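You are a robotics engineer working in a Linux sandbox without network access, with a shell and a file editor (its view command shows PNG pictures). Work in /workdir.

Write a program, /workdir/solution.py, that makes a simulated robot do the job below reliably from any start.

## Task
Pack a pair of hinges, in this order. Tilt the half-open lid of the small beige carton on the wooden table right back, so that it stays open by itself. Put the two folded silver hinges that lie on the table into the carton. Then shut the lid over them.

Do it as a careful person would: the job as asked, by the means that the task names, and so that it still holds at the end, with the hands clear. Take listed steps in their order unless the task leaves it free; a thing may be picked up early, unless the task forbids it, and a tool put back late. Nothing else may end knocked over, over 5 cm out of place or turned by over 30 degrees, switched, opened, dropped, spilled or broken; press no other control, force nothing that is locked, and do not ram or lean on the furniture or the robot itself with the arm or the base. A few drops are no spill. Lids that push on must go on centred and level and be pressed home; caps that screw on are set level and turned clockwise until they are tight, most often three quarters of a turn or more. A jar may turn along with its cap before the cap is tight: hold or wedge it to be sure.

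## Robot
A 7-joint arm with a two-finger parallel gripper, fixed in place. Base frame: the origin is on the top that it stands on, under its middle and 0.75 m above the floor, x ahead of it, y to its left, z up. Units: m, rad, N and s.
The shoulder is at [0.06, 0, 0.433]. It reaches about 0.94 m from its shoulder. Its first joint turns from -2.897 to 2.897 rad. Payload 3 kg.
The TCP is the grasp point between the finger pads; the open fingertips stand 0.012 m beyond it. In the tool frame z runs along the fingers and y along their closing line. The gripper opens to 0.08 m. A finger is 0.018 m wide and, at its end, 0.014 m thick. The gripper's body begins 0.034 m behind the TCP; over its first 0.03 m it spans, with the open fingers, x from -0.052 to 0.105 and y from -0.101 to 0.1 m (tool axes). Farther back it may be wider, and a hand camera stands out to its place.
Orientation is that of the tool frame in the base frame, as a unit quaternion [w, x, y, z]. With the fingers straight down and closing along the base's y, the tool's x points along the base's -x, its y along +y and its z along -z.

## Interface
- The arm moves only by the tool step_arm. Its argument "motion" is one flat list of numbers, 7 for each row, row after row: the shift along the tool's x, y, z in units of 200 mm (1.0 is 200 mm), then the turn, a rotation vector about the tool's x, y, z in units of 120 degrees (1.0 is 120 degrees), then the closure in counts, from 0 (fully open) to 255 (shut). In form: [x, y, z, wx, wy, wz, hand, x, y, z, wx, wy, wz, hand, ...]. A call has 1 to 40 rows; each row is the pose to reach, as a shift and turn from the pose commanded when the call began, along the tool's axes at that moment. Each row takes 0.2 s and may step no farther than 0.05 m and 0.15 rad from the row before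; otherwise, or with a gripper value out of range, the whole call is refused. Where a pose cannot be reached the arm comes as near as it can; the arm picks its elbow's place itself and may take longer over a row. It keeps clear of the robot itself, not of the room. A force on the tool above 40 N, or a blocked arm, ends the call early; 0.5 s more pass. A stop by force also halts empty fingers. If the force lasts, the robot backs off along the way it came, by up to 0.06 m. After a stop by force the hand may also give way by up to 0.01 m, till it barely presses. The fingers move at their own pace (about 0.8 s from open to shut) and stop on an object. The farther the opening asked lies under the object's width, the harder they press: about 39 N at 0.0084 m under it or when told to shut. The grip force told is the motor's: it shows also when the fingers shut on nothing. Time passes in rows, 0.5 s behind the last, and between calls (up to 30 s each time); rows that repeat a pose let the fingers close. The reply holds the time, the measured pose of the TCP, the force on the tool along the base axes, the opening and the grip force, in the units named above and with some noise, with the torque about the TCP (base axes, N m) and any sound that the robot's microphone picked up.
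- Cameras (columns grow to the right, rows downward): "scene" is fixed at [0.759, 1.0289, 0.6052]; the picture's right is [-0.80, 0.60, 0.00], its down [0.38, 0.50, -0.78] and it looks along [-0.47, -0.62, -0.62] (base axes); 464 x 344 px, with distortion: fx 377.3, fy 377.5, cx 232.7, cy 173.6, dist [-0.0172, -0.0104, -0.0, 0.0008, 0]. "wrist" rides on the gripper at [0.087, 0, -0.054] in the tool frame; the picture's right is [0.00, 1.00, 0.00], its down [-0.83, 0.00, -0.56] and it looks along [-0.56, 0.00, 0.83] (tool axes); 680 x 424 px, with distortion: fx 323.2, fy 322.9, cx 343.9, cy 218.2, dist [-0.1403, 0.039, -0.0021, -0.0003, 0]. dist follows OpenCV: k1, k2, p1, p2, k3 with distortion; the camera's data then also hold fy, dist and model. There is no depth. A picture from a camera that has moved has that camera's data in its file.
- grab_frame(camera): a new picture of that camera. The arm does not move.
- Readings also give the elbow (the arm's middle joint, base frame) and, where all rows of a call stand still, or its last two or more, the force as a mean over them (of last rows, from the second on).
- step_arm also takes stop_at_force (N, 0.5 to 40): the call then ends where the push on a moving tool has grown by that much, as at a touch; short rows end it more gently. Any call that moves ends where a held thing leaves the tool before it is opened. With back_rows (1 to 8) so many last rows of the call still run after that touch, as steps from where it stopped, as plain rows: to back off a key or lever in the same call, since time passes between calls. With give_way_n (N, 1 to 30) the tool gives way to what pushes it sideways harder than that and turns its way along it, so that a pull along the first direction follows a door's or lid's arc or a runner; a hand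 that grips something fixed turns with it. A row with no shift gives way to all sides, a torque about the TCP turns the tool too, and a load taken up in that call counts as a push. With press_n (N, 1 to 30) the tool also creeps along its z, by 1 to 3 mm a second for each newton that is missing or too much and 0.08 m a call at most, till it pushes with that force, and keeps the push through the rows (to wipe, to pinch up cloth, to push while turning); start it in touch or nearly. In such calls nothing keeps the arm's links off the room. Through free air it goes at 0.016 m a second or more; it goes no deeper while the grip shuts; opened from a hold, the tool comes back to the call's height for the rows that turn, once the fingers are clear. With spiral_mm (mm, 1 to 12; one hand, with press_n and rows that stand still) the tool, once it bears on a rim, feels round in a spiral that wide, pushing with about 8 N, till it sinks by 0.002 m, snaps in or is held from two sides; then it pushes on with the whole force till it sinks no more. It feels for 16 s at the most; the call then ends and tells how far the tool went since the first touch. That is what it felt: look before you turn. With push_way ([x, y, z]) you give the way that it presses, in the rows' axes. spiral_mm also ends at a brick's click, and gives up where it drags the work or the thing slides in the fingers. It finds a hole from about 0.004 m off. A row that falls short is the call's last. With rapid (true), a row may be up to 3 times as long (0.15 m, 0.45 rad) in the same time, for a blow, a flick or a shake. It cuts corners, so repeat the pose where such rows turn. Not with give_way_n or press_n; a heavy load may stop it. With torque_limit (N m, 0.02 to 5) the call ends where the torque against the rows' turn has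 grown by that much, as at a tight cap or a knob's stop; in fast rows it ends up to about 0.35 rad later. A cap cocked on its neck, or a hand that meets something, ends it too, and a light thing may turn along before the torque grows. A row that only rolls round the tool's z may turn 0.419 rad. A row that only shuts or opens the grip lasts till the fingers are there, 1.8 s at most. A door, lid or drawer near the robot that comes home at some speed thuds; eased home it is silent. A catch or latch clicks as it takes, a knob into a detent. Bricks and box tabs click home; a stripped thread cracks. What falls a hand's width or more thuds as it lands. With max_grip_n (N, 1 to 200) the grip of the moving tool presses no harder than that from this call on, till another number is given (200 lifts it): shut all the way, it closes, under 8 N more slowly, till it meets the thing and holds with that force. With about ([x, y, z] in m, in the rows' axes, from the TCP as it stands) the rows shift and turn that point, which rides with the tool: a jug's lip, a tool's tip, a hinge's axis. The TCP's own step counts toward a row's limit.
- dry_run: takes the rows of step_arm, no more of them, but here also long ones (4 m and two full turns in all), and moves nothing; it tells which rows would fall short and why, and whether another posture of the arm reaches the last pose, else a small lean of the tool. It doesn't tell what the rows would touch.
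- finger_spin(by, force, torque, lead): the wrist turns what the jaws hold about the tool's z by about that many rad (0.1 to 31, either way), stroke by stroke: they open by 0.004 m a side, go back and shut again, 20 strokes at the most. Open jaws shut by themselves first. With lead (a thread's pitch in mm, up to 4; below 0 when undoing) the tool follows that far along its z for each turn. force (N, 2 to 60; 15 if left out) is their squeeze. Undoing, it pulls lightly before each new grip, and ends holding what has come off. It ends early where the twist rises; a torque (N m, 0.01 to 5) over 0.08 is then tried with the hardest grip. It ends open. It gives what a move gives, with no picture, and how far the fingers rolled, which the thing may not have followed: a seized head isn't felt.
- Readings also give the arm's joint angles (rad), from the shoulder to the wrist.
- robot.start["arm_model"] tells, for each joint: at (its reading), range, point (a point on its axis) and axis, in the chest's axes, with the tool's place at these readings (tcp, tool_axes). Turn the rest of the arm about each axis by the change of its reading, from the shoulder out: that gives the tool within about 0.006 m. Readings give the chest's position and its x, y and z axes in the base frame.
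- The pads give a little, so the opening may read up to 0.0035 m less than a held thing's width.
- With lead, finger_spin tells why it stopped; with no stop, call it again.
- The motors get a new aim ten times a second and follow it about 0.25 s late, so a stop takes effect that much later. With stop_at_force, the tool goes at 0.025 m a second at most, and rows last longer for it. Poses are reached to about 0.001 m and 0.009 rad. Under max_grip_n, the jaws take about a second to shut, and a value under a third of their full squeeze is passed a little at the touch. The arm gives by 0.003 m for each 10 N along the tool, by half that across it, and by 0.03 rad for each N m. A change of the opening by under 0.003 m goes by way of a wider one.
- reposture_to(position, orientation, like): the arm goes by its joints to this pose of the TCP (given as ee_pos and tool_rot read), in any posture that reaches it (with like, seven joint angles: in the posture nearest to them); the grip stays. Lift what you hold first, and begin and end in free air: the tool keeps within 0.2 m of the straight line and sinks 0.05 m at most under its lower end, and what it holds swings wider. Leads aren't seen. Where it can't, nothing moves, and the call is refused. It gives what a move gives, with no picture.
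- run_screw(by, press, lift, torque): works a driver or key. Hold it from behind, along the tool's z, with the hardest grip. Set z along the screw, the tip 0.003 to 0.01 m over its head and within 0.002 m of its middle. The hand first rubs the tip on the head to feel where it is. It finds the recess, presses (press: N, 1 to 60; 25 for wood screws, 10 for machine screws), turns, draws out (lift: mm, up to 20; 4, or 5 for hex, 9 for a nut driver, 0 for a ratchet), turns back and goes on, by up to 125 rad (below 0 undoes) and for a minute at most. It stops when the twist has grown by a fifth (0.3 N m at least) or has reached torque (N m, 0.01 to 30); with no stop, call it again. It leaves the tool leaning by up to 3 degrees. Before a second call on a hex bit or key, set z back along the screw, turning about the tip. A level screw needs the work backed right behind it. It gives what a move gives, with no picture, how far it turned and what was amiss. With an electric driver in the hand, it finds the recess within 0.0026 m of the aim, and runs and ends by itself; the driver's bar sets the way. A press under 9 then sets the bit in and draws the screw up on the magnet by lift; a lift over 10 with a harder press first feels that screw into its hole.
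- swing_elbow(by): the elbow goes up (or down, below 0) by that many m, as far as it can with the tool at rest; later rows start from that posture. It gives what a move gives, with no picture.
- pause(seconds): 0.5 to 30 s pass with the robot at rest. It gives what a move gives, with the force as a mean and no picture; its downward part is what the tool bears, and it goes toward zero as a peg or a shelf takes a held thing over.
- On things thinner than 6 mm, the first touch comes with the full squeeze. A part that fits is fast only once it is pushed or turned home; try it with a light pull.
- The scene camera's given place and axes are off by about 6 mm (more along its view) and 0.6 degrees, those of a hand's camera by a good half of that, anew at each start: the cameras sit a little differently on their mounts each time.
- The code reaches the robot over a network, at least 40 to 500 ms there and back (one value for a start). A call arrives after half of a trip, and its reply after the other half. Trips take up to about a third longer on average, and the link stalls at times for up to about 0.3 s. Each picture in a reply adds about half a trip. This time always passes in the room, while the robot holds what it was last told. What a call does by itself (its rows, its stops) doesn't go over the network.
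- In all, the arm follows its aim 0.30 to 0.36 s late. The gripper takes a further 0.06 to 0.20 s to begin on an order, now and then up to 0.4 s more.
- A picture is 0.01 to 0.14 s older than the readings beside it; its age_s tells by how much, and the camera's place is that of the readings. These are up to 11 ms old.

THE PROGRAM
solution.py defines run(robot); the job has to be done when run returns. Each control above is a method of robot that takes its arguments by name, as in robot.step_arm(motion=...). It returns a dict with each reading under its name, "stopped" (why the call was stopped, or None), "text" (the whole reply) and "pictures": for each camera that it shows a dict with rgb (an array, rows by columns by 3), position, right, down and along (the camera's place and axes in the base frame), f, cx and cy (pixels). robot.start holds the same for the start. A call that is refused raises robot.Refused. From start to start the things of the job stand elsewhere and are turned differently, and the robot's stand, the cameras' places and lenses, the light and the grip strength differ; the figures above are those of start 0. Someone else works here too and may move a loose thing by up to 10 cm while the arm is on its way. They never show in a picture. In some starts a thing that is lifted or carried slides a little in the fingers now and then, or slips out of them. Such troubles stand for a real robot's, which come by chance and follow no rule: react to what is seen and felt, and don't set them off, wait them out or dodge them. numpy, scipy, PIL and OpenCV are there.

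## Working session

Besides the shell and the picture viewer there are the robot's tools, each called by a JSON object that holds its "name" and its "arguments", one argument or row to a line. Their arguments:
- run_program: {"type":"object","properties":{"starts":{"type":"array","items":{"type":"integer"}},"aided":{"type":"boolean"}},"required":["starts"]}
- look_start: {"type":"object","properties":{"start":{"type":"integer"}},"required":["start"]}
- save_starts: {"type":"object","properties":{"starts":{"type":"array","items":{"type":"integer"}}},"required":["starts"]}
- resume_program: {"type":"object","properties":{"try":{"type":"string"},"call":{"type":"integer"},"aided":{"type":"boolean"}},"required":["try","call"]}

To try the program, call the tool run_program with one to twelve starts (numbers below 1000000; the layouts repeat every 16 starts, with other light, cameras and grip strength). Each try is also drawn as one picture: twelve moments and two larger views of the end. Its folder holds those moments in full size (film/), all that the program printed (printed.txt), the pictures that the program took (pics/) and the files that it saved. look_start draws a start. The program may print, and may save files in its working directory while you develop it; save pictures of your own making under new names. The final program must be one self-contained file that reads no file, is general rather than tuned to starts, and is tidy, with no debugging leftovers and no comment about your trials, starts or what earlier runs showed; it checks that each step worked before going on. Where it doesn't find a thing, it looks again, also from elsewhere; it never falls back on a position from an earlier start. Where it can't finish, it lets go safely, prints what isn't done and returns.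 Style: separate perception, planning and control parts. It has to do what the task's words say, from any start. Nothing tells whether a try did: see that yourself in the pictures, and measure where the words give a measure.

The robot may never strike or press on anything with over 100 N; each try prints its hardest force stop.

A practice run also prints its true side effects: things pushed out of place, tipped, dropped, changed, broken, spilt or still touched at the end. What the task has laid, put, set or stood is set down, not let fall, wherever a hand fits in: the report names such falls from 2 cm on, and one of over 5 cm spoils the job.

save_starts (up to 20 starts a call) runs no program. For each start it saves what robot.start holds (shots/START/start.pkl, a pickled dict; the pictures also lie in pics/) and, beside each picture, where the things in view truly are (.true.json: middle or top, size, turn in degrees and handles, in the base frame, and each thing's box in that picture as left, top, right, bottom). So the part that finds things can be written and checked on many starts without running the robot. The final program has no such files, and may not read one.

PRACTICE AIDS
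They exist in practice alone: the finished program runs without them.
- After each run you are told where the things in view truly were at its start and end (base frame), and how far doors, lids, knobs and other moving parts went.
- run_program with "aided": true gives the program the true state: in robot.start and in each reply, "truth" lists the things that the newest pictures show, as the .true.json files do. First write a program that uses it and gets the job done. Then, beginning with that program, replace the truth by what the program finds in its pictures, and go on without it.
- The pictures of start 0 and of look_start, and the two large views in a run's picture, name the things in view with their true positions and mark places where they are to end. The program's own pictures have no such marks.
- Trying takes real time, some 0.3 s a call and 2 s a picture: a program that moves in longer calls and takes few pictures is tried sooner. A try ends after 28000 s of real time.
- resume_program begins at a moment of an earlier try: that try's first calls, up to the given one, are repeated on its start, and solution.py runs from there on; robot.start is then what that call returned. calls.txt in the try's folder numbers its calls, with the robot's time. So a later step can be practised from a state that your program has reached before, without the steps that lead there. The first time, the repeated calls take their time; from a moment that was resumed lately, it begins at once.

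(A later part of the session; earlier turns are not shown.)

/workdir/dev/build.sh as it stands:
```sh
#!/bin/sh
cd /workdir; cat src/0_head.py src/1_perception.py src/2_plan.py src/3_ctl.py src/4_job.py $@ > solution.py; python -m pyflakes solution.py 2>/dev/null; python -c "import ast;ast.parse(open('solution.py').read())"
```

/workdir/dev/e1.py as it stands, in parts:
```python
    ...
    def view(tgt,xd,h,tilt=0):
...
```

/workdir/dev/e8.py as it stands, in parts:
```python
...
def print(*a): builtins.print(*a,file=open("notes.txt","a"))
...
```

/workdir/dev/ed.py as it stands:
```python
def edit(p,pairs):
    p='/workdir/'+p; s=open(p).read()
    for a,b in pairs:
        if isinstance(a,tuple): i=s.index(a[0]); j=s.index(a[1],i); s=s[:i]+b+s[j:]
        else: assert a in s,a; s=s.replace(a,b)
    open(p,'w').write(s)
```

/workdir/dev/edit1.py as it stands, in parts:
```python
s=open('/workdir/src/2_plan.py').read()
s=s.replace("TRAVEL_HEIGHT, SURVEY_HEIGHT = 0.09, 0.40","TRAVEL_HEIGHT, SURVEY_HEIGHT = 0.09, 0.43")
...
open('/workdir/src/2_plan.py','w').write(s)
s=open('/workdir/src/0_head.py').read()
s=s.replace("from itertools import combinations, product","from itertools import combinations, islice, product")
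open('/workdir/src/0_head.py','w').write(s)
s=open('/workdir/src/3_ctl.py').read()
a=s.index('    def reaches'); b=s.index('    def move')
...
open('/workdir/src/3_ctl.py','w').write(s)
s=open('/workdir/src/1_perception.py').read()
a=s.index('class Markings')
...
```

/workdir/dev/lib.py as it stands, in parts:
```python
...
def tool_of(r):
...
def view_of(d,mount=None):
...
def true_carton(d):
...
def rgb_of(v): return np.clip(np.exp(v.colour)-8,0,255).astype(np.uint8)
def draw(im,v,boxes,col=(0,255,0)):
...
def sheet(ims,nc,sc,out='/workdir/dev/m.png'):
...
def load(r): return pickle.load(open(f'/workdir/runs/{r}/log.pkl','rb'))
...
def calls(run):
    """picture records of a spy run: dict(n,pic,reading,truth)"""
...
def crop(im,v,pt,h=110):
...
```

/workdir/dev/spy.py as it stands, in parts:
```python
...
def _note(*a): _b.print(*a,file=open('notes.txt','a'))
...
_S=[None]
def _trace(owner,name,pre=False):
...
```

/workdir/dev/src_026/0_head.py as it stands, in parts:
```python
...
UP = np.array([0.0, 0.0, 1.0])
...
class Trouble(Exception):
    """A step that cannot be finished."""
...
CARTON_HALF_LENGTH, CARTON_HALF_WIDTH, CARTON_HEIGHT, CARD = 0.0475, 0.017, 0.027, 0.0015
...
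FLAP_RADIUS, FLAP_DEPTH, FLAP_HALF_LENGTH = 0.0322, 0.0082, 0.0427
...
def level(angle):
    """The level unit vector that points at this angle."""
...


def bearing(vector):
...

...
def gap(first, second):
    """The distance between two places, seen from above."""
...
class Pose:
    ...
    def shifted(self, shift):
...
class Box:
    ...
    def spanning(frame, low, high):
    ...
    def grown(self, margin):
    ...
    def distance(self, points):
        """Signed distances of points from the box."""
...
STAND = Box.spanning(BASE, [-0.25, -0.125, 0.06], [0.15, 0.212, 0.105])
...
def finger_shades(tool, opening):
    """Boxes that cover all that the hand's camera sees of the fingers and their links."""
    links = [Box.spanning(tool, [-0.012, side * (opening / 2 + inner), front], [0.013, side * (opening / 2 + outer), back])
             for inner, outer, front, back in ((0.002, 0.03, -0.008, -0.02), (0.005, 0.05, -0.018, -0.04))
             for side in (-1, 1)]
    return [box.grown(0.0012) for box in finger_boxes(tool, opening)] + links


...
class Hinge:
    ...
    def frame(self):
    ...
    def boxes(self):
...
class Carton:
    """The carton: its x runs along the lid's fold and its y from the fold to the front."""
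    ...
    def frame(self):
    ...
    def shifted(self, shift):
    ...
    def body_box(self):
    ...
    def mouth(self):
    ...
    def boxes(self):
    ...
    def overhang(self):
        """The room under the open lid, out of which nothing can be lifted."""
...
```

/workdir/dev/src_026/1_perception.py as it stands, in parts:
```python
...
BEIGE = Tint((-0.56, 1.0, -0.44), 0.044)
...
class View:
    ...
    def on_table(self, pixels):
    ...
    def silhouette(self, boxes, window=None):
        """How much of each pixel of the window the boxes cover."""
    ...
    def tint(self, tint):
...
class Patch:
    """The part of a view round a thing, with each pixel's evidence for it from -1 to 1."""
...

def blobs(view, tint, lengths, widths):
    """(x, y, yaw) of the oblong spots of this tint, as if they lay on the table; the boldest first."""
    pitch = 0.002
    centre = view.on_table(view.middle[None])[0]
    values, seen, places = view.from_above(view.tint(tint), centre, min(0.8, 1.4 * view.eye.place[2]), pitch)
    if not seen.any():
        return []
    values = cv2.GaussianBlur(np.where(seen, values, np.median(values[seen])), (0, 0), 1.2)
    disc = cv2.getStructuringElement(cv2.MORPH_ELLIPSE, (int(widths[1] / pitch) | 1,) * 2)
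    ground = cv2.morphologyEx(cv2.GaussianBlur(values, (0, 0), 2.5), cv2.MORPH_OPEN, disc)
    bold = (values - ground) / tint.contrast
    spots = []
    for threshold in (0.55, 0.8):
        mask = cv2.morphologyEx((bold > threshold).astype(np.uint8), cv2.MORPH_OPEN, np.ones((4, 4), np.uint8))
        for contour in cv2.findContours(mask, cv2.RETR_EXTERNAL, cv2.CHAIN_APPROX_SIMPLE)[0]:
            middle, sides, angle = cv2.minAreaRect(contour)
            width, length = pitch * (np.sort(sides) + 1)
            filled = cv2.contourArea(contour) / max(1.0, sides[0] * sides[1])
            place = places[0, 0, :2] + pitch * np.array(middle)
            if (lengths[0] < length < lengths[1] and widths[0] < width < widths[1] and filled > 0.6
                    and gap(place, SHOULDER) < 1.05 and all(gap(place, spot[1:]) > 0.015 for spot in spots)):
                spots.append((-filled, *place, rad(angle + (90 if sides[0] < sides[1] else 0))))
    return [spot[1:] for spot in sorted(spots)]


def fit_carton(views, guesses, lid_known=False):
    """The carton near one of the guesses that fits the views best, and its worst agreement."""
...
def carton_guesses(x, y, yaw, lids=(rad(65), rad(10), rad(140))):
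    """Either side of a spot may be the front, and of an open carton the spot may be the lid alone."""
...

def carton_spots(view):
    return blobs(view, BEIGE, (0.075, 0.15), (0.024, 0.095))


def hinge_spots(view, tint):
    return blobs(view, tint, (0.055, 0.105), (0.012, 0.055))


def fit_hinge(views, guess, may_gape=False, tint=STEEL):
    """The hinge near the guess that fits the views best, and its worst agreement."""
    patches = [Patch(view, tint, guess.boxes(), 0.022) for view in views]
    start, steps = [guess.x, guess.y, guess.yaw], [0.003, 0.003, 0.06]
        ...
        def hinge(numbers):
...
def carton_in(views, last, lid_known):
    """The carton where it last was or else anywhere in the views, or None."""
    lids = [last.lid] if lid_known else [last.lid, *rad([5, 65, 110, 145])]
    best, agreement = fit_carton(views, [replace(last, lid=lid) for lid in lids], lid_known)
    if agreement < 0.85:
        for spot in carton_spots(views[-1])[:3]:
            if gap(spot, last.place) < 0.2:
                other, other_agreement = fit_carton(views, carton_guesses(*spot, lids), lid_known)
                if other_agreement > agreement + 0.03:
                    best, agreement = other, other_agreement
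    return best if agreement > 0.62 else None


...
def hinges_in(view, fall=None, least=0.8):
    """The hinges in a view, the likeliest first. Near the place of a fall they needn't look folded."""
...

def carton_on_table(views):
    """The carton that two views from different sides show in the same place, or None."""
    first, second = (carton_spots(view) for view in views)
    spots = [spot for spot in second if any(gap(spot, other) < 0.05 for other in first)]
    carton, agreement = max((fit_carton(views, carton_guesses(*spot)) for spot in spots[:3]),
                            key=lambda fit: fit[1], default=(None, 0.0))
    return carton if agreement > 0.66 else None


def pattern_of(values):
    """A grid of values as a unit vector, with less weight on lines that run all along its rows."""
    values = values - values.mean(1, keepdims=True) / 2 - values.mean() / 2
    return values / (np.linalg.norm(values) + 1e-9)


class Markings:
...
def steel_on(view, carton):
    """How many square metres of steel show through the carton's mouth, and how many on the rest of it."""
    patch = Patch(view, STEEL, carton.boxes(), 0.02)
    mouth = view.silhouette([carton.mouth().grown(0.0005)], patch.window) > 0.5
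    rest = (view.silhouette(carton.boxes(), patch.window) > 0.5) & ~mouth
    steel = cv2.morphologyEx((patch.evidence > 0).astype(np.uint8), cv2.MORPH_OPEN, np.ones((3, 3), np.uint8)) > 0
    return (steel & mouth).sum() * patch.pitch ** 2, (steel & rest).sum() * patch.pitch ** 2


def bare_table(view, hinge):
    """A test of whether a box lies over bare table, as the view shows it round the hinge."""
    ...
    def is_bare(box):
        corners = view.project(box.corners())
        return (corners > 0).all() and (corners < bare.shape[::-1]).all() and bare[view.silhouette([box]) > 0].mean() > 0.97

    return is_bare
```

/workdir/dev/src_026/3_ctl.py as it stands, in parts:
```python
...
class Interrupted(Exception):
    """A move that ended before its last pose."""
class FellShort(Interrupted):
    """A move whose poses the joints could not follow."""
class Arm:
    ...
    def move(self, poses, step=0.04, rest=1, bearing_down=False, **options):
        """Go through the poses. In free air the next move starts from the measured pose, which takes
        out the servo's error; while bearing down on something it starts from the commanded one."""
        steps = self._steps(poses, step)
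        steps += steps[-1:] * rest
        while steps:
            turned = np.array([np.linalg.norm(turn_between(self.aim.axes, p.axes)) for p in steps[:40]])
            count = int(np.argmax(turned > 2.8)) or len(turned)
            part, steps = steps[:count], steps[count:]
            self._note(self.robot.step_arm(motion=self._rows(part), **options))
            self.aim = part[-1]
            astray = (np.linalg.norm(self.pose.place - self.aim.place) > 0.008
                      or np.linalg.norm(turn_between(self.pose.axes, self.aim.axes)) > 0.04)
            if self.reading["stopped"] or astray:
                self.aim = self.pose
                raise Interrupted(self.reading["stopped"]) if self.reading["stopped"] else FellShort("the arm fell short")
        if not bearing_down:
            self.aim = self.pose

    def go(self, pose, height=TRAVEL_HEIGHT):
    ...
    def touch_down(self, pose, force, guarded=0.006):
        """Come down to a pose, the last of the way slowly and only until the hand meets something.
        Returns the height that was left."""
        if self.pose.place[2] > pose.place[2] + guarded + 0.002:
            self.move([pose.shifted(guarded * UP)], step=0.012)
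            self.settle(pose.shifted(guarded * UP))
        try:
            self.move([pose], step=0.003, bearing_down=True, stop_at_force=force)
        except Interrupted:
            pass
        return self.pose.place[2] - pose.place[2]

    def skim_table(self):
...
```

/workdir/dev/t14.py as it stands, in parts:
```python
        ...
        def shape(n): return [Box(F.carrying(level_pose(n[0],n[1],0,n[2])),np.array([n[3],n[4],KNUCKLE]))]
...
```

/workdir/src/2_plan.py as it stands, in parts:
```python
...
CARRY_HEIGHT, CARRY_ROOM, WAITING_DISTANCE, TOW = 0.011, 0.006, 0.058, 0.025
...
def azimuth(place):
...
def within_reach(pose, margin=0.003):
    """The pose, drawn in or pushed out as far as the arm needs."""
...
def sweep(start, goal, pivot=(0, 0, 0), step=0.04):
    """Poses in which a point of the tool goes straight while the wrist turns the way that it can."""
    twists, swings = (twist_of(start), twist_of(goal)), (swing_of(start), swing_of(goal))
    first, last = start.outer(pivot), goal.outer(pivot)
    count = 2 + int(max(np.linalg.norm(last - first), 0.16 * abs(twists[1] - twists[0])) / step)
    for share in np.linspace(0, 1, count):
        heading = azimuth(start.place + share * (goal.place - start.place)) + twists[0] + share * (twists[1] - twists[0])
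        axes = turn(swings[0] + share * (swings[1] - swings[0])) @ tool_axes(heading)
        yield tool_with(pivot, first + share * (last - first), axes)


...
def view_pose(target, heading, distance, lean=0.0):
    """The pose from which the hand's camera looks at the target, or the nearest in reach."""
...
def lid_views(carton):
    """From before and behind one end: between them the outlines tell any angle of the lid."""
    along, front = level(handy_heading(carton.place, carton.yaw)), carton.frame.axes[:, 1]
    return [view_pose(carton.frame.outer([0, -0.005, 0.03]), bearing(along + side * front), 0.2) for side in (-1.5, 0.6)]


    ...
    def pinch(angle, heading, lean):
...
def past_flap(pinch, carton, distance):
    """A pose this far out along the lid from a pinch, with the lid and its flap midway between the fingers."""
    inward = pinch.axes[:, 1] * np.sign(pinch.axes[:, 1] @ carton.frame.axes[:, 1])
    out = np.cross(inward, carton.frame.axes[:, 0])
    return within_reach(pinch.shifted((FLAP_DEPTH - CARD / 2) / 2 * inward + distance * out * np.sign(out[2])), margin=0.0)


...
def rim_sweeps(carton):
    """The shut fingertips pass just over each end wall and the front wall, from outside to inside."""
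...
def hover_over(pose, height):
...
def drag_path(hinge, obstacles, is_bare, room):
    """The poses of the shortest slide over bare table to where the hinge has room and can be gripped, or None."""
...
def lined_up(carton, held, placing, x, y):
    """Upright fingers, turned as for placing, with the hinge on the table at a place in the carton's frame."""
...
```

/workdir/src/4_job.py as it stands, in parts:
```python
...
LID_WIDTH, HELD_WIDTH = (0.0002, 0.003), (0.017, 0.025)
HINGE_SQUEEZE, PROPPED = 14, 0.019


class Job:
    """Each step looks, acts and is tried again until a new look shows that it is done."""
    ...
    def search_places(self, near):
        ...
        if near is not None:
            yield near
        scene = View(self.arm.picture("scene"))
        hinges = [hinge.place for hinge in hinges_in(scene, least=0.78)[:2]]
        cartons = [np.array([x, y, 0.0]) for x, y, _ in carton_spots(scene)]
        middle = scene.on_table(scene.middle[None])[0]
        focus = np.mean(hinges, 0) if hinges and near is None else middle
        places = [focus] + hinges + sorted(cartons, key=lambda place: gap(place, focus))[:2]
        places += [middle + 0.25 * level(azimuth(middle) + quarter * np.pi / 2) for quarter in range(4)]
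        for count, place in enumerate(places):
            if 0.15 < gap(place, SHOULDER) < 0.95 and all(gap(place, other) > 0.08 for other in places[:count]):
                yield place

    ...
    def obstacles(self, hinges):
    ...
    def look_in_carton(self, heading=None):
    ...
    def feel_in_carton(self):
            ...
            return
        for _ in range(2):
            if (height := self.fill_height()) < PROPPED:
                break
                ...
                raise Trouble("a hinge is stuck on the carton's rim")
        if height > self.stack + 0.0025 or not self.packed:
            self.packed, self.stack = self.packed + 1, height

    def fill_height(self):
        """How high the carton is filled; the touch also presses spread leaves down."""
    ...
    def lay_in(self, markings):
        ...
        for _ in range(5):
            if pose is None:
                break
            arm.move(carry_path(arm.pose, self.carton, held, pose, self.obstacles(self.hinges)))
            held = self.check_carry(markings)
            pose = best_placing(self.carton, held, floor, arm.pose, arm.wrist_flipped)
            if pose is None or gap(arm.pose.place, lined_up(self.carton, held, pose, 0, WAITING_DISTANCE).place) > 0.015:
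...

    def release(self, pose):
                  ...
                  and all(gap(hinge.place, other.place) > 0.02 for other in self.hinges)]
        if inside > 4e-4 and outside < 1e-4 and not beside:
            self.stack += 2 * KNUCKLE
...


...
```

```bash
cd /workdir && cat > dev/e11.py <<'E'
exec(open('dev/ed.py').read())
edit('src/1_perception.py',[(('''def carton_on_table(views):''','''def pattern_of'''),'''def carton_on_table(views):
    """The carton that two views from different sides show in the same place, or None.
    A spot that stands out in only one of them has to fit better."""
    first, second = (carton_spots(view) for view in views)
    twice = [spot for spot in second if any(gap(spot, other) < 0.05 for other in first)]
    once = [spot for spot in second + first if all(gap(spot, other) >= 0.05 for other in twice)]
    for spots, least in ((twice, 0.66), (once, 0.78)):
        carton, agreement = max((fit_carton(views, carton_guesses(*spot)) for spot in spots[:3]),
                                key=lambda fit: fit[1], default=(None, 0.0))
        if agreement > least:
            return carton
    return None


''')])
edit('src/4_job.py',[(('''        hinges = [hinge.place for hinge in hinges_in(scene''','''        places += [middle'''),'''        middle = scene.on_table(scene.middle[None])[0]
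        hinges = [hinge.place for hinge in hinges_in(scene, least=0.78) if gap(hinge.place, middle) < WORKPLACE][:2]
        cartons = [np.array([x, y, 0.0]) for x, y, _ in carton_spots(scene) if gap((x, y), middle) < WORKPLACE]
        focus = np.mean(hinges, 0) if hinges and near is None else middle
        places = [focus] + hinges + sorted(cartons, key=lambda place: gap(place, focus))[:2]
'''),('HINGE_SQUEEZE, PROPPED = 14, 0.019\n','HINGE_SQUEEZE, PROPPED_HEIGHT, WORKPLACE = 14, 0.019, 0.45\n'),
(('''        for _ in range(2):
            if (height := self.fill_height())''','''        if height > self.stack + 0.0025'''),'''        height = self.fill_height()
        if height > PROPPED_HEIGHT:
            for outside, inside in rim_sweeps(self.carton):
                self.arm.go(hover_over(outside, 0.03))
                with suppress(Interrupted):
                    self.arm.move([outside, inside], step=0.005, stop_at_force=3)
            self.look_in_carton()
            height = self.fill_height()
        if height > CARTON_HEIGHT:
            raise Trouble("a hinge is stuck on the carton's rim")
''')])
E
python dev/e11.py; cat > dev/t42.py <<'E'
exec(open('/workdir/dev/lib.py').read())
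k=int(sys.argv[1]); seen=set(); j=0
for run in sorted(glob.glob('/workdir/runs/0[12]*/calls.pkl'))[::-1]:
    run=run.split('/')[-2]
    if run<'018': continue
    j+=1
    if j%2!=k: continue
    L,P=calls(run); hi=[n for n,d in P.items() if d['cam']=='wrist' and d['reading']['ee_pos'][2]>0.44]
    prs=[(a,b) for a,b in pairwise(hi) if b-a<=3 and tool_of(P[a]['reading']).axes[2,2]>-0.8 and tool_of(P[b]['reading']).axes[2,2]<-0.9]
    for a,b in prs[1:4] if not run.startswith('027') else prs:
        vs=[view_of(P[a]),view_of(P[b])]; t=true_carton(P[b]) or true_carton(P[a])
        first, second = (carton_spots(view) for view in vs)
        twice = [spot for spot in second if any(gap(spot, other) < 0.05 for other in first)]
        once = [spot for spot in second + first if all(gap(spot, other) >= 0.05 for other in twice)]
        f=lambda sp:[('T' if t and gap(c.place,t.place)<0.02 else 'F')+'%.2f'%g for c,g in (fit_carton(vs,carton_guesses(*s)) for s in sp[:3])]
        print(run,a,'lid',t and round(np.degrees(t.lid)),'twice',f(twice),'once',f(once),flush=True)
E
(timeout 500 python dev/t42.py 0 > /tmp/a0 & timeout 500 python dev/t42.py 1 > /tmp/a1; wait); cat /tmp/a0 /tmp/a1
```

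```text
026_start55 92 lid 150 twice [] once ['F0.38', 'F0.00', 'F0.16']
026_start55 97 lid 150 twice [] once ['F0.00', 'T0.81']
026_start55 101 lid 150 twice [] once ['F0.20', 'F0.00', 'F0.46']
026_start45 7 lid 65 twice ['T0.87'] once ['F0.56']
020_start15 116 lid 150 twice ['T0.88'] once ['F0.11']
020_start15 130 lid 150 twice ['T0.87'] once ['F0.00', 'F0.17']
020_start15 144 lid 150 twice ['T0.88'] once ['F0.00']
018_start9 88 lid 150 twice ['T0.89'] once ['F0.00', 'F0.76']
018_start9 93 lid 150 twice [] once []
018_start9 97 lid 150 twice [] once ['F0.00', 'F0.00', 'F0.48']
027_start11 3 lid 150 twice [] once ['F0.30', 'T0.85']
027_start11 10 lid 150 twice [] once ['F0.76', 'F0.00', 'F0.00']
027_start11 14 lid 150 twice [] once ['F0.17', 'F0.00', 'T0.79']
027_start11 18 lid 150 twice ['T0.86'] once ['F0.00', 'F0.00', 'F0.00']
027_start11 36 lid 150 twice [] once ['F0.23', 'F0.00', 'F0.86']
026_start44 97 lid 150 twice ['T0.89'] once ['F0.00']
019_start15 150 lid 150 twice ['T0.88'] once ['F0.00', 'F0.74', 'F0.00']
019_start15 196 lid 150 twice ['T0.89'] once ['F0.00', 'F0.18']
019_start15 227 lid 150 twice ['T0.88', 'T0.88'] once ['F0.00', 'F0.18']
```

```bash
cd /workdir && cat > dev/t43.py <<'E'
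exec(open('/workdir/dev/lib.py').read())
ims=[]
for run,ns in (('026_start55',(92,94,97,99,101,103)),('027_start11',(3,5,14,16,36,39))):
    L,P=calls(run); T=[true_carton(P[n]) for n in ns if n in P]; t=[x for x in T if x][0]
    for n in ns:
        if n not in P: print('no',n); continue
        v=view_of(P[n]); im=rgb_of(v); 
        b=v.tint(BEIGE); p=Patch(v,BEIGE,t.boxes(),0.03); e=np.clip((b-p.table)/BEIGE.contrast*128+64,0,255).astype(np.uint8)
        a=crop(im,v,t.place,55); c=crop(np.dstack([e]*3),v,t.place,55)
        sp=[round(gap(s,t.place),3) for s in carton_spots(v) if gap(s,t.place)<0.08]
        print(run,n,sp, fit_carton([v],[t])[1])
        ims.append(np.hstack([a,c]))
sheet(ims,2,3)
E
python dev/t43.py
```

```text
026_start55 92 [] 0.8821362799263351
026_start55 94 [0.018] 0.8863905325443787
026_start55 97 [0.024] 0.8328767123287671
026_start55 99 [] 0.8689009364218827
026_start55 101 [] 0.8344594594594594
026_start55 103 [] 0.0
027_start11 3 [] 0.846885813148789
027_start11 5 [0.023] 0.8602466236054023
027_start11 14 [] 0.8574181117533719
027_start11 16 [0.028] 0.8415566365531619
027_start11 36 [0.029] 0.8196303377947738
027_start11 39 [] 0.8642732049036778
```

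View /workdir/dev/m.png

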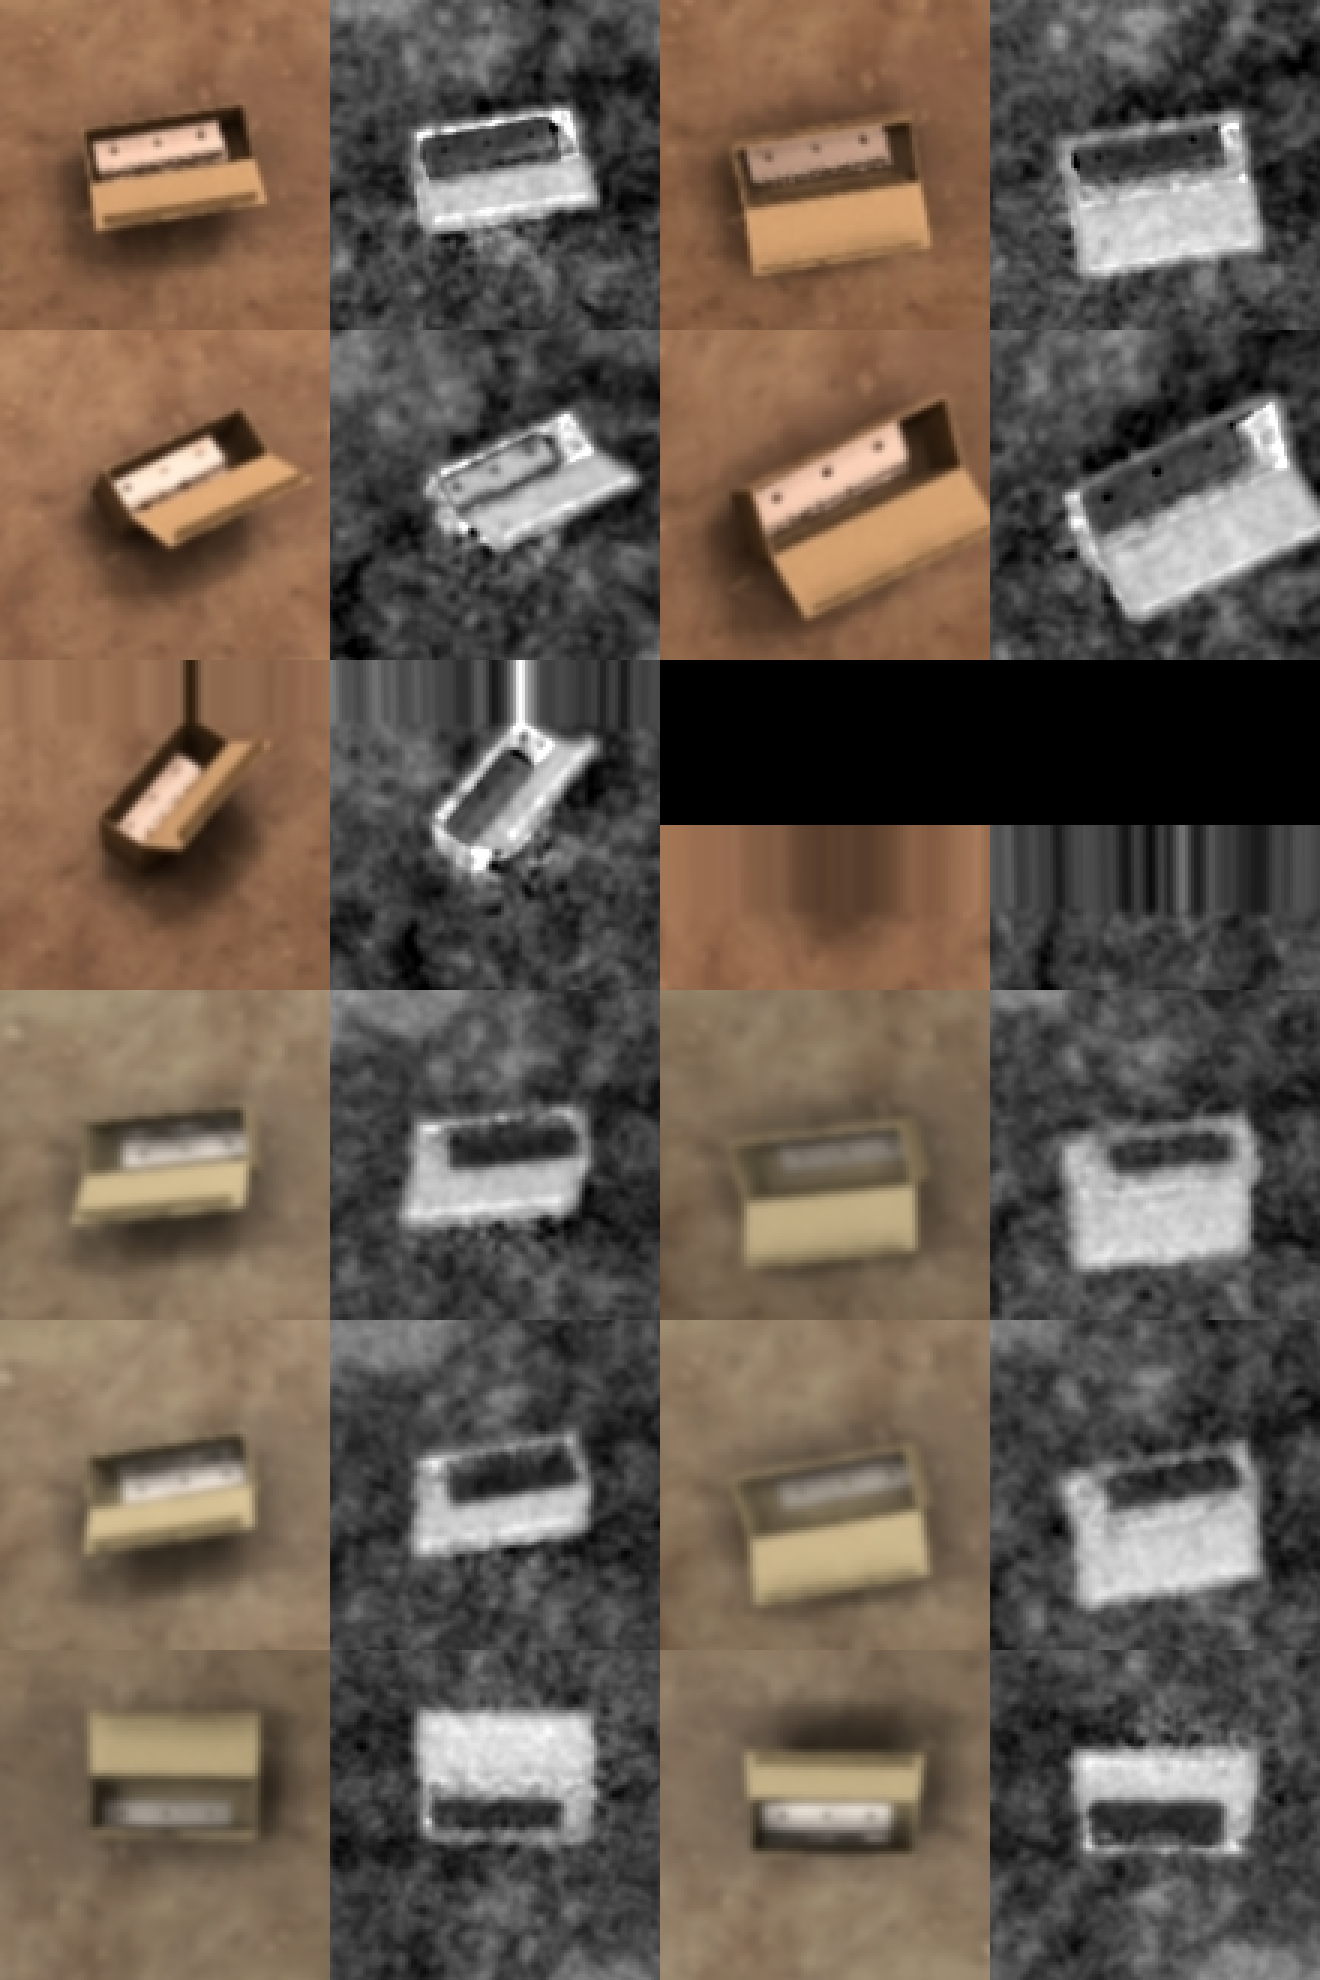

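```bash
cd /workdir && cat > dev/e11.py <<'E'
exec(open('dev/ed.py').read())
edit('src/1_perception.py',[(('''def carton_on_table(views):''','''def pattern_of'''),'''def carton_on_table(views):
    """The carton that two views from different sides show in the same place, or None."""
    first, second = (carton_spots(view) for view in views)
    spots = [spot for spot in second if any(gap(spot, other) < 0.05 for other in first)]
    carton, agreement = max((fit_carton(views, carton_guesses(*spot)) for spot in spots[:3]),
                            key=lambda fit: fit[1], default=(None, 0.0))
    return carton if agreement > 0.66 else None


'''),
('def blobs(view, tint, lengths, widths):','def blobs(view, tint, lengths, widths, least_filled):'),
('and filled > 0.6\n','and filled > least_filled\n'),
('''    return blobs(view, BEIGE, (0.075, 0.15), (0.024, 0.095))''','''    """A hinge in the carton takes a bite out of its spot."""
    return blobs(view, BEIGE, (0.075, 0.15), (0.024, 0.095), 0.4)'''),
('(0.012, 0.055))','(0.012, 0.055), 0.6)'),
('''        for spot in carton_spots(views[-1])[:3]:
            if gap(spot, last.place) < 0.2:
                other, other_agreement = fit_carton(views, carton_guesses(*spot, lids), lid_known)
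                if other_agreement > agreement + 0.03:
                    best, agreement = other, other_agreement
''','''        for spot in [spot for spot in carton_spots(views[-1]) if gap(spot, last.place) < 0.2][:3]:
            other, other_agreement = fit_carton(views, carton_guesses(*spot, lids), lid_known)
            if other_agreement > agreement + 0.03:
                best, agreement = other, other_agreement
''')])
E
python dev/e11.py; python dev/t43.py; cat > dev/t42.py <<'E'
exec(open('/workdir/dev/lib.py').read())
k=int(sys.argv[1]); seen=set(); j=0
for run in sorted(glob.glob('/workdir/runs/0[12]*/calls.pkl'))[::-1]:
    run=run.split('/')[-2]
    if run<'018': continue
    j+=1
    if j%2!=k: continue
    L,P=calls(run); hi=[n for n,d in P.items() if d['cam']=='wrist' and d['reading']['ee_pos'][2]>0.44]
    prs=[(a,b) for a,b in pairwise(hi) if b-a<=3 and tool_of(P[a]['reading']).axes[2,2]>-0.8 and tool_of(P[b]['reading']).axes[2,2]<-0.9]
    for a,b in prs[:5]:
        vs=[view_of(P[a]),view_of(P[b])]; t=true_carton(P[b]) or true_carton(P[a])
        first, second = (carton_spots(view) for view in vs)
        twice = [spot for spot in second if any(gap(spot, other) < 0.05 for other in first)]
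        f=lambda sp:[('T' if t and gap(c.place,t.place)<0.025 else 'F')+'%.2f'%g for c,g in (fit_carton(vs,carton_guesses(*s)) for s in sp[:3])]
        print(run[1:].replace('_start','/'),a,t and round(np.degrees(t.lid)),*f(twice),end=' | ',flush=True)
E
(timeout 540 python dev/t42.py 0 > /tmp/a0 & timeout 540 python dev/t42.py 1 > /tmp/a1; wait); cat /tmp/a0 /tmp/a1
```

```text
026_start55 92 [0.004] 0.8821362799263351
026_start55 94 [0.018] 0.8863905325443787
026_start55 97 [0.024] 0.8328767123287671
026_start55 99 [0.024] 0.8689009364218827
026_start55 101 [0.03] 0.8344594594594594
026_start55 103 [] 0.0
027_start11 3 [0.015] 0.846885813148789
027_start11 5 [0.023] 0.8602466236054023
027_start11 14 [0.005] 0.8574181117533719
027_start11 16 [0.028] 0.8415566365531619
027_start11 36 [0.029] 0.8196303377947738
027_start11 39 [0.011] 0.8642732049036778
28/4 3 150 T0.85 | 26/55 3 65 T0.92 | 26/55 92 150 T0.87 | 26/55 97 150 T0.84 | 26/55 101 150 | 26/55 105 150 T0.80 F0.00 | 26/45 3 65 T0.46 | 26/45 7 65 T0.87 | 26/41 3 65 T0.88 | 26/37 3 65 T0.92 | 25/55 3 65 T0.92 F0.00 | 25/46 3 65 T0.87 | 25/44 3 65 T0.92 | 25/33 3 65 T0.89 | 24/55 3 65 T0.91 F0.00 | 24/46 3 65 T0.86 | 24/42 3 65 T0.87 F0.11 | 24/36 3 65 T0.87 | 23/31 3 65 T0.87 | 23/29 3 65 T0.92 | 23/24 3 65 T0.93 | 23/21 3 65 T0.92 | 23/17 3 65 T0.93 | 22/26 3 65 T0.91 | 22/22 3 65 T0.91 | 22/19 3 65 T0.93 | 22/16 3 65 T0.91 F0.68 | 21/8 3 65 T0.90 | 21/4 3 65 T0.89 | 21/1 3 65 T0.93 | 20/4 3 65 T0.89 | 20/15 3 65 T0.93 | 20/15 116 150 T0.88 | 20/15 130 150 T0.87 | 20/15 144 150 T0.88 | 20/15 158 150 T0.86 | 20/1 3 65 T0.92 | 19/7 3 65 T0.93 F0.00 | 19/3 3 65 T0.92 | 19/14 3 65 T0.92 | 19/11 3 65 T0.87 | 18/9 3 65 T0.93 | 18/9 88 150 T0.89 | 18/9 93 150 T0.80 | 18/9 97 150 | 18/9 107 150 T0.87 | 18/5 3 65 T0.90 |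 29/1 3 150 T0.91 T0.91 | 27/11 3 150 T0.85 | 27/11 10 150 | 27/11 14 150 T0.79 | 27/11 18 150 T0.86 F0.17 | 27/11 36 150 T0.86 | 26/48 3 65 T0.93 | 26/44 3 65 T0.92 | 26/44 97 150 T0.89 | 26/39 3 65 T0.90 | 26/32 3 65 T0.92 F0.62 | 25/48 3 65 T0.93 | 25/45 3 65 T0.90 | 25/39 3 65 T0.91 | 25/32 3 65 T0.93 F0.77 | 24/48 3 65 T0.94 | 24/45 3 65 T0.93 | 24/39 3 65 T0.90 | 24/32 3 65 T0.93 F0.61 | 23/30 3 65 T0.88 | 23/27 3 65 T0.92 | 23/23 3 65 T0.89 | 23/20 3 65 T0.90 | 22/28 3 65 T0.85 | 22/25 3 65 T0.89 | 22/21 3 65 T0.91 | 22/18 3 65 T0.91 | 21/9 3 65 T0.91 | 21/7 3 65 T0.93 | 21/11 3 65 T0.89 | 20/8 3 65 T0.90 | 20/3 3 65 T0.91 | 20/11 3 65 T0.89 | 19/8 3 65 T0.89 | 19/4 3 65 T0.90 | 19/15 3 65 T0.93 | 19/15 150 150 T0.88 | 19/15 196 150 T0.89 | 19/15 227 150 T0.88 T0.88 | 19/15 265 150 T0.88 | 19/13 3 65 T0.84 F0.20 | 19/0 3 65 T0.93 | 18/6 3 65 T0.93 | 18/12 3 65 T0.91 | 
```

```bash
cd /workdir && cat > dev/t43.py <<'E'
exec(open('/workdir/dev/lib.py').read())
ims=[]
for run in ('025_start32','022_start16'):
    L,P=calls(run); vs=[view_of(P[3]),view_of(P[5])]
    first, second = (carton_spots(view) for view in vs)
    twice = [spot for spot in second if any(gap(spot, other) < 0.05 for other in first)]
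    fits=[fit_carton(vs,carton_guesses(*s)) for s in twice[:3]]; print(fits)
    for v in vs:
        im=rgb_of(v)
        for c,g in fits: draw(im,v,c.boxes())
        ims.append(im)
sheet(ims,2,1)
E
python dev/t43.py
```

```text
[(Carton(x=np.float64(0.42245019145497026), y=np.float64(0.3507831981436189), yaw=np.float64(0.7791973153466569), lid=np.float64(1.1520629567208756)), np.float64(0.9307048984468339)), (Carton(x=np.float64(0.3915996227899839), y=np.float64(-0.03523578341074201), yaw=np.float64(0.7577313748960715), lid=np.float64(1.837862666391798)), np.float64(0.7704485488126649))]
[(Carton(x=np.float64(0.4225831170158782), y=np.float64(0.3491474649046712), yaw=np.float64(0.7872183117423377), lid=np.float64(1.1562428227112267)), np.float64(0.9105356091818717)), (Carton(x=np.float64(0.39614002699445494), y=np.float64(-0.026822527002498136), yaw=np.float64(0.7822267665538171), lid=np.float64(0.32729671914153036)), np.float64(0.6770472895040369))]
```

View /workdir/dev/m.png

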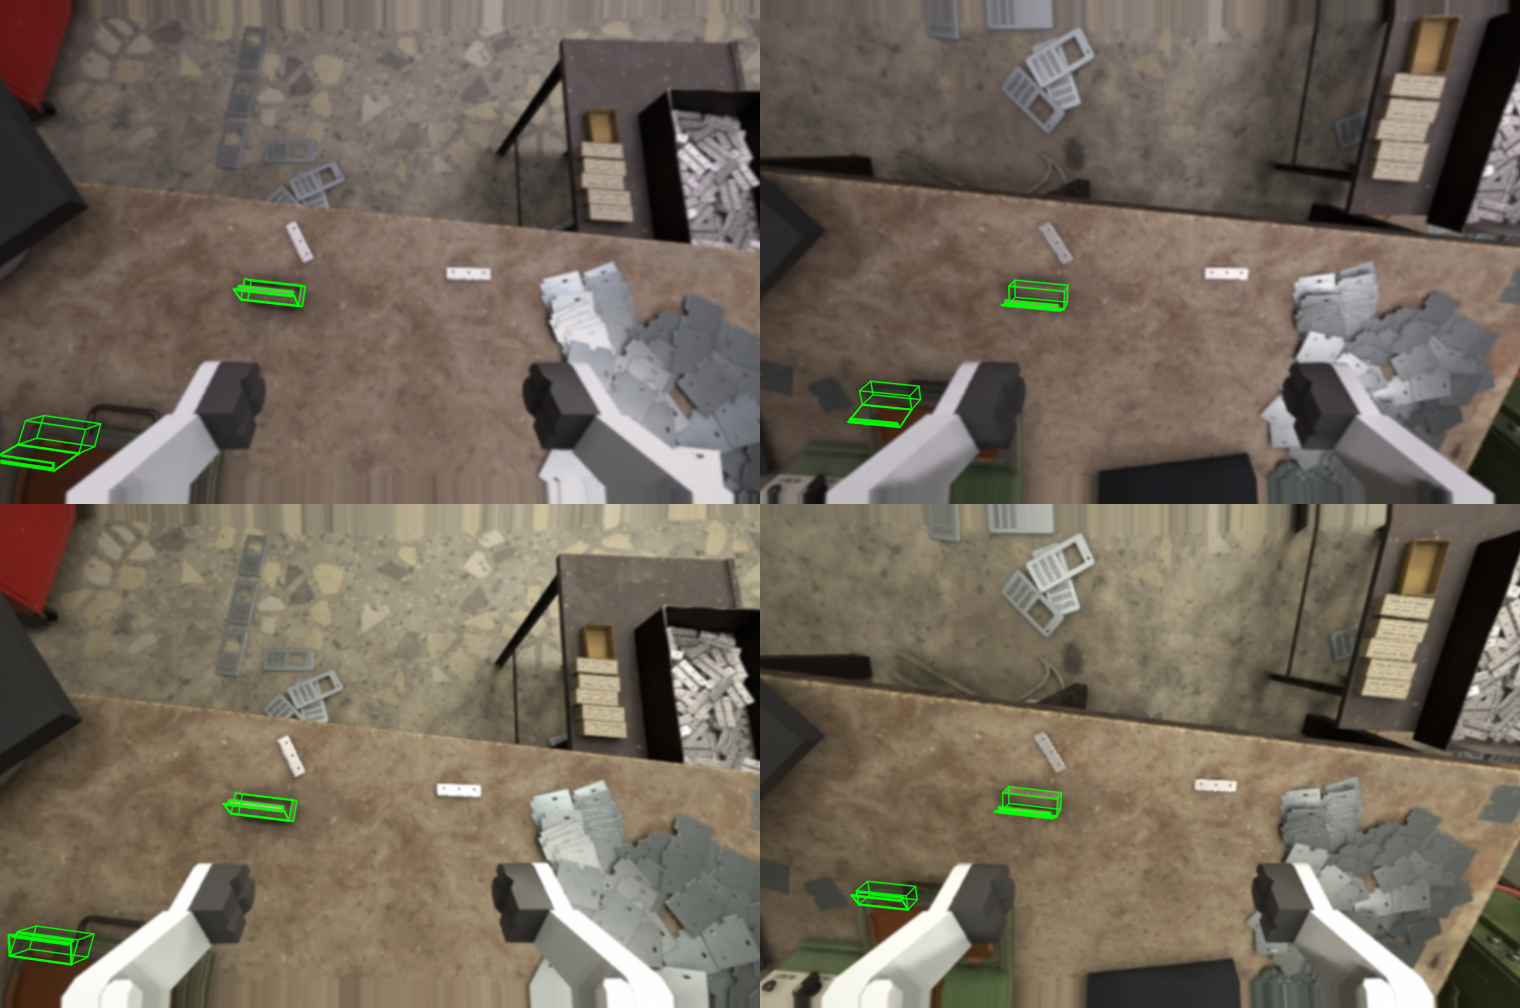

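```bash
cd /workdir && cat > dev/t44.py <<'E'
exec(open('/workdir/dev/lib.py').read())
T_,F_=[],[]
def pale(v,s):
    shade=v.colour.mean(-1); ins=(v.silhouette([Carton(*s,0.0).body_box()])>0.5)&v.seen
    return np.percentile(shade[ins],90)-np.median(shade[v.seen]) if ins.any() else -9
for run in sorted(glob.glob('/workdir/runs/0[12]*/calls.pkl'))[::-1]:
    run=run.split('/')[-2]
    if run<'018': continue
    L,P=calls(run); hi=[n for n,d in P.items() if d['cam']=='wrist' and d['reading']['ee_pos'][2]>0.44]
    prs=[(a,b) for a,b in pairwise(hi) if b-a<=3 and tool_of(P[a]['reading']).axes[2,2]>-0.8 and tool_of(P[b]['reading']).axes[2,2]<-0.9]
    for a,b in prs[:5]:
        vs=[view_of(P[a]),view_of(P[b])]; t=true_carton(P[b]) or true_carton(P[a])
        first, second = (carton_spots(view) for view in vs)
        for s in second:
            o=[x for x in first if gap(s,x)<0.05]
            if o: (T_ if t and gap(s,t.place)<0.05 else F_).append((round(float(max(pale(vs[1],s),pale(vs[0],o[0]))),2),round(float(pale(vs[1],s)),2),run[1:],a))
print(sorted(T_)[:12]); print(sorted(T_,key=lambda x:x[1])[:8]); print(sorted(F_)); print(len(T_))
E
python dev/t44.py
```

```text
[(0.29, 0.17, '19_start13', 3), (0.32, 0.32, '24_start39', 3), (0.32, 0.32, '26_start39', 3), (0.33, 0.33, '24_start32', 3), (0.33, 0.33, '24_start42', 3), (0.34, 0.34, '23_start23', 3), (0.34, 0.34, '25_start32', 3), (0.34, 0.34, '26_start32', 3), (0.35, 0.16, '18_start5', 3), (0.35, 0.18, '22_start28', 3), (0.35, 0.35, '19_start7', 3), (0.35, 0.35, '21_start7', 3)]
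[(0.39, 0.15, '19_start14', 3), (0.35, 0.16, '18_start5', 3), (0.29, 0.17, '19_start13', 3), (0.39, 0.17, '18_start12', 3), (0.35, 0.18, '22_start28', 3), (0.37, 0.2, '26_start44', 3), (0.37, 0.21, '25_start44', 3), (0.42, 0.24, '23_start31', 3)]
[(-0.38, -0.38, '24_start32', 3), (-0.38, -0.38, '25_start32', 3), (-0.37, -0.37, '26_start32', 3), (-0.36, -0.43, '19_start13', 3), (-0.31, -0.31, '22_start16', 3), (-0.05, -0.05, '26_start55', 105), (0.38, 0.26, '25_start55', 3), (0.5, 0.5, '19_start7', 3), (0.5, 0.5, '24_start55', 3), (0.55, 0.55, '24_start42', 3), (0.55, 0.55, '27_start11', 18)]
90
```

```bash
cd /workdir && cat > dev/e11.py <<'E'
exec(open('dev/ed.py').read())
edit('src/1_perception.py',[(('''def carton_spots(view):''','''def hinge_spots'''),'''def carton_spots(view):
    """A hinge in the carton takes a bite out of its spot. Dark green has the same tint but isn't pale."""
    def is_pale(spot):
        inside = view.seen & (view.silhouette([Carton(*spot, 0.0).body_box()]) > 0.5)
        return inside.any() and np.percentile(shade[inside], 90) > np.median(shade[view.seen]) - 0.15

    shade = view.colour.mean(-1)
    return list(filter(is_pale, blobs(view, BEIGE, (0.075, 0.15), (0.024, 0.095), 0.4)))


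'''),
('''        return (corners > 0).all() and (corners < bare.shape[::-1]).all() and bare[view.silhouette([box]) > 0].mean() > 0.97
''','''        in_view = (corners > 0).all() and (corners < bare.shape[::-1]).all()
        return in_view and bare[view.silhouette([box]) > 0].mean() > 0.97
''')])
edit('src/0_head.py',[(('''    links = [Box.spanning(tool, [-0.012''','''    return [box.grown(0.0012)'''),'''    links = [Box.spanning(tool, [-0.012, side * (opening / 2 + inner), front],
                          [0.013, side * (opening / 2 + outer), back])
             for inner, outer, front, back in ((0.002, 0.03, -0.008, -0.02), (0.005, 0.05, -0.018, -0.04))
             for side in (-1, 1)]
''')])
edit('src/2_plan.py',[('''        heading = azimuth(start.place + share * (goal.place - start.place)) + twists[0] + share * (twists[1] - twists[0])
''','''        twist = twists[0] + share * (twists[1] - twists[0])
        heading = azimuth(start.place + share * (goal.place - start.place)) + twist
'''),
('''    return [view_pose(carton.frame.outer([0, -0.005, 0.03]), bearing(along + side * front), 0.2) for side in (-1.5, 0.6)]
''','''    target = carton.frame.outer([0, -0.005, 0.03])
    return [view_pose(target, bearing(along + side * front), 0.2) for side in (-1.5, 0.6)]
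'''),
('''    return within_reach(pinch.shifted((FLAP_DEPTH - CARD / 2) / 2 * inward + distance * out * np.sign(out[2])), margin=0.0)
''','''    shift = (FLAP_DEPTH - CARD / 2) / 2 * inward + distance * out * np.sign(out[2])
    return within_reach(pinch.shifted(shift), margin=0.0)
''')])
edit('src/3_ctl.py',[('''            if self.reading["stopped"] or astray:
                self.aim = self.pose
                raise Interrupted(self.reading["stopped"]) if self.reading["stopped"] else FellShort("the arm fell short")
''','''            if (reason := self.reading["stopped"]) or astray:
                self.aim = self.pose
                raise Interrupted(reason) if reason else FellShort("the arm fell short")
'''),
('''        try:
            self.move([pose], step=0.003, bearing_down=True, stop_at_force=force)
        except Interrupted:
            pass
''','''        with suppress(Interrupted):
            self.move([pose], step=0.003, bearing_down=True, stop_at_force=force)
''')])
E
python dev/e11.py; awk 'length>120{print FILENAME": "FNR": "$0}' src/*.py
```

```text
src/4_job.py: 200:         return self.carton.boxes() + [self.carton.overhang(), STAND] + [box for hinge in hinges for box in hinge.boxes()]
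src/4_job.py: 315:         path = drag_path(hinge, self.obstacles(self.hinges[1:]), bare_table(view, hinge), 0.005 if hinge.folded else 0.04)
src/4_job.py: 381:             if pose is None or gap(arm.pose.place, lined_up(self.carton, held, pose, 0, WAITING_DISTANCE).place) > 0.015:
src/4_job.py: 398:         beside = [hinge for hinge in hinges_in(view, self.carton.place) if 0 < self.carton.body_box().distance(hinge.frame.place) < 0.08
```

```bash
cd /workdir && cat > dev/e11.py <<'E'
exec(open('dev/ed.py').read())
edit('src/1_perception.py',[('''    """How many square metres of steel show through the carton's mouth, and how many on the rest of it."""
''','''    """How many square metres of steel show through the carton's mouth, and how many on the lid or over the rim."""
'''),
('''    rest = (view.silhouette(carton.boxes(), patch.window) > 0.5) & ~mouth
''','''    collar = carton.mouth().grown(np.array([0.012, 0.012, 0.0]))
    rest = (view.silhouette(carton.boxes() + [collar], patch.window) > 0.5) & ~mouth
''')])
edit('src/4_job.py',[('''        return self.carton.boxes() + [self.carton.overhang(), STAND] + [box for hinge in hinges for box in hinge.boxes()]
''','''        return [STAND, self.carton.overhang()] + [box for thing in (self.carton, *hinges) for box in thing.boxes()]
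'''),
('''        path = drag_path(hinge, self.obstacles(self.hinges[1:]), bare_table(view, hinge), 0.005 if hinge.folded else 0.04)
''','''        room = 0.005 if hinge.folded else 0.04
        path = drag_path(hinge, self.obstacles(self.hinges[1:]), bare_table(view, hinge), room)
'''),
('''            if pose is None or gap(arm.pose.place, lined_up(self.carton, held, pose, 0, WAITING_DISTANCE).place) > 0.015:
                continue
''','''            if pose is None:
                break
            if gap(arm.pose.place, lined_up(self.carton, held, pose, 0, WAITING_DISTANCE).place) > 0.015:
                continue
'''),
('''        beside = [hinge for hinge in hinges_in(view, self.carton.place) if 0 < self.carton.body_box().distance(hinge.frame.place) < 0.08
''','''        beside = [hinge for hinge in hinges_in(view, self.carton.place)
                  if 0 < self.carton.body_box().distance(hinge.frame.place) < 0.08
''')])
E
python dev/e11.py; cat > dev/t40.py <<'E'
exec(open('/workdir/dev/lib.py').read())
R=pickle.load(open('dev/rim.pkl','rb'))
for i,r in enumerate(R):
    v=view_of(r['d'],r['m']); c=carton_in([v],r['c'],True) or r['c']
    a,b=steel_on(v,c)
    print(i,'%.1f/%.1f'%(a*1e4,b*1e4),end=' | ')
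E
python dev/t40.py
cat > dev/prop.py <<'E'


import random as _random
_PR=dict(n=0)
_rel=Job.release
def _release(self,pose):
    r=_random.Random(int(_S[0].start['pictures']['wrist']['rgb'].sum())); which=r.choice([1,2,2]); _PR['n']+=1
    if _PR['n']==which:
        ahead=level(bearing(pose.axes[:,0])); kind=r.choice(['heel','heel','toe'])
        _note('    PROP',kind)
        if kind=='heel': self.arm.move([pose.shifted(0.012*UP),pose.shifted(0.012*UP-r.uniform(0.022,0.032)*ahead)],step=0.005)
        else:
            lift=pose.shifted(0.03*UP); self.arm.move([lift,lift.shifted(r.uniform(0.018,0.025)*ahead)],step=0.005)
            self.arm.touch_down(self.arm.pose.shifted(-0.012*UP),1.5,guarded=0.02)
        pose=self.arm.pose
    return _rel(self,pose)
Job.release=_release
_trace(Job,'fill_height')
E
dev/build.sh dev/spy.py dev/prop.py
```

```text
0 14.0/0.0 | 1 15.6/0.0 | 2 13.2/0.0 | 3 16.4/0.0 | 4 13.0/1.8 | 5 14.7/0.0 | 6 14.3/0.0 | 7 16.5/0.0 | 8 16.4/0.0 | 9 13.5/0.9 | 10 15.7/0.0 | 11 14.2/0.0 | 12 14.0/0.0 | 13 14.4/0.0 | 14 15.4/0.0 | 15 13.7/0.0 | 16 15.0/0.0 | 17 14.0/0.0 | 18 15.5/0.0 | 19 4.2/0.0 | 20 13.2/0.0 | 21 14.2/0.0 | 22 14.2/0.0 | 23 15.7/0.0 | 24 13.8/0.0 | 25 15.0/0.0 | 26 13.8/0.0 | 27 7.4/1.0 | 28 15.6/0.0 | 29 20.6/1.9 | 30 13.8/3.6 | 31 13.7/3.5 | 32 13.7/3.6 | 33 13.8/3.5 | 34 13.7/3.6 | 35 13.6/3.5 | 36 13.6/3.6 | 37 13.8/3.5 | 38 13.5/3.6 | 39 13.5/3.5 | 40 13.5/3.5 | 41 13.5/3.5 | 42 13.4/3.6 | 43 13.5/3.6 | 44 13.4/0.0 | 45 18.6/0.0 | 46 14.1/0.0 | 47 16.1/2.5 | 48 13.7/0.0 | 49 13.8/0.0 | 50 16.1/0.0 | 51 13.5/0.0 | 52 17.5/0.0 | 53 13.9/0.0 | 54 17.3/0.0 | 55 13.8/1.0 | 56 15.1/0.0 | 57 13.5/0.0 | 58 15.5/0.0 | 59 14.2/0.0 | 
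```

```bash
cd /workdir && sed -i 's/outside < 1e-4 and not beside/outside < 6e-5 and not beside/' src/4_job.py && dev/build.sh dev/spy.py dev/prop.py
```

```text
(no output)
```

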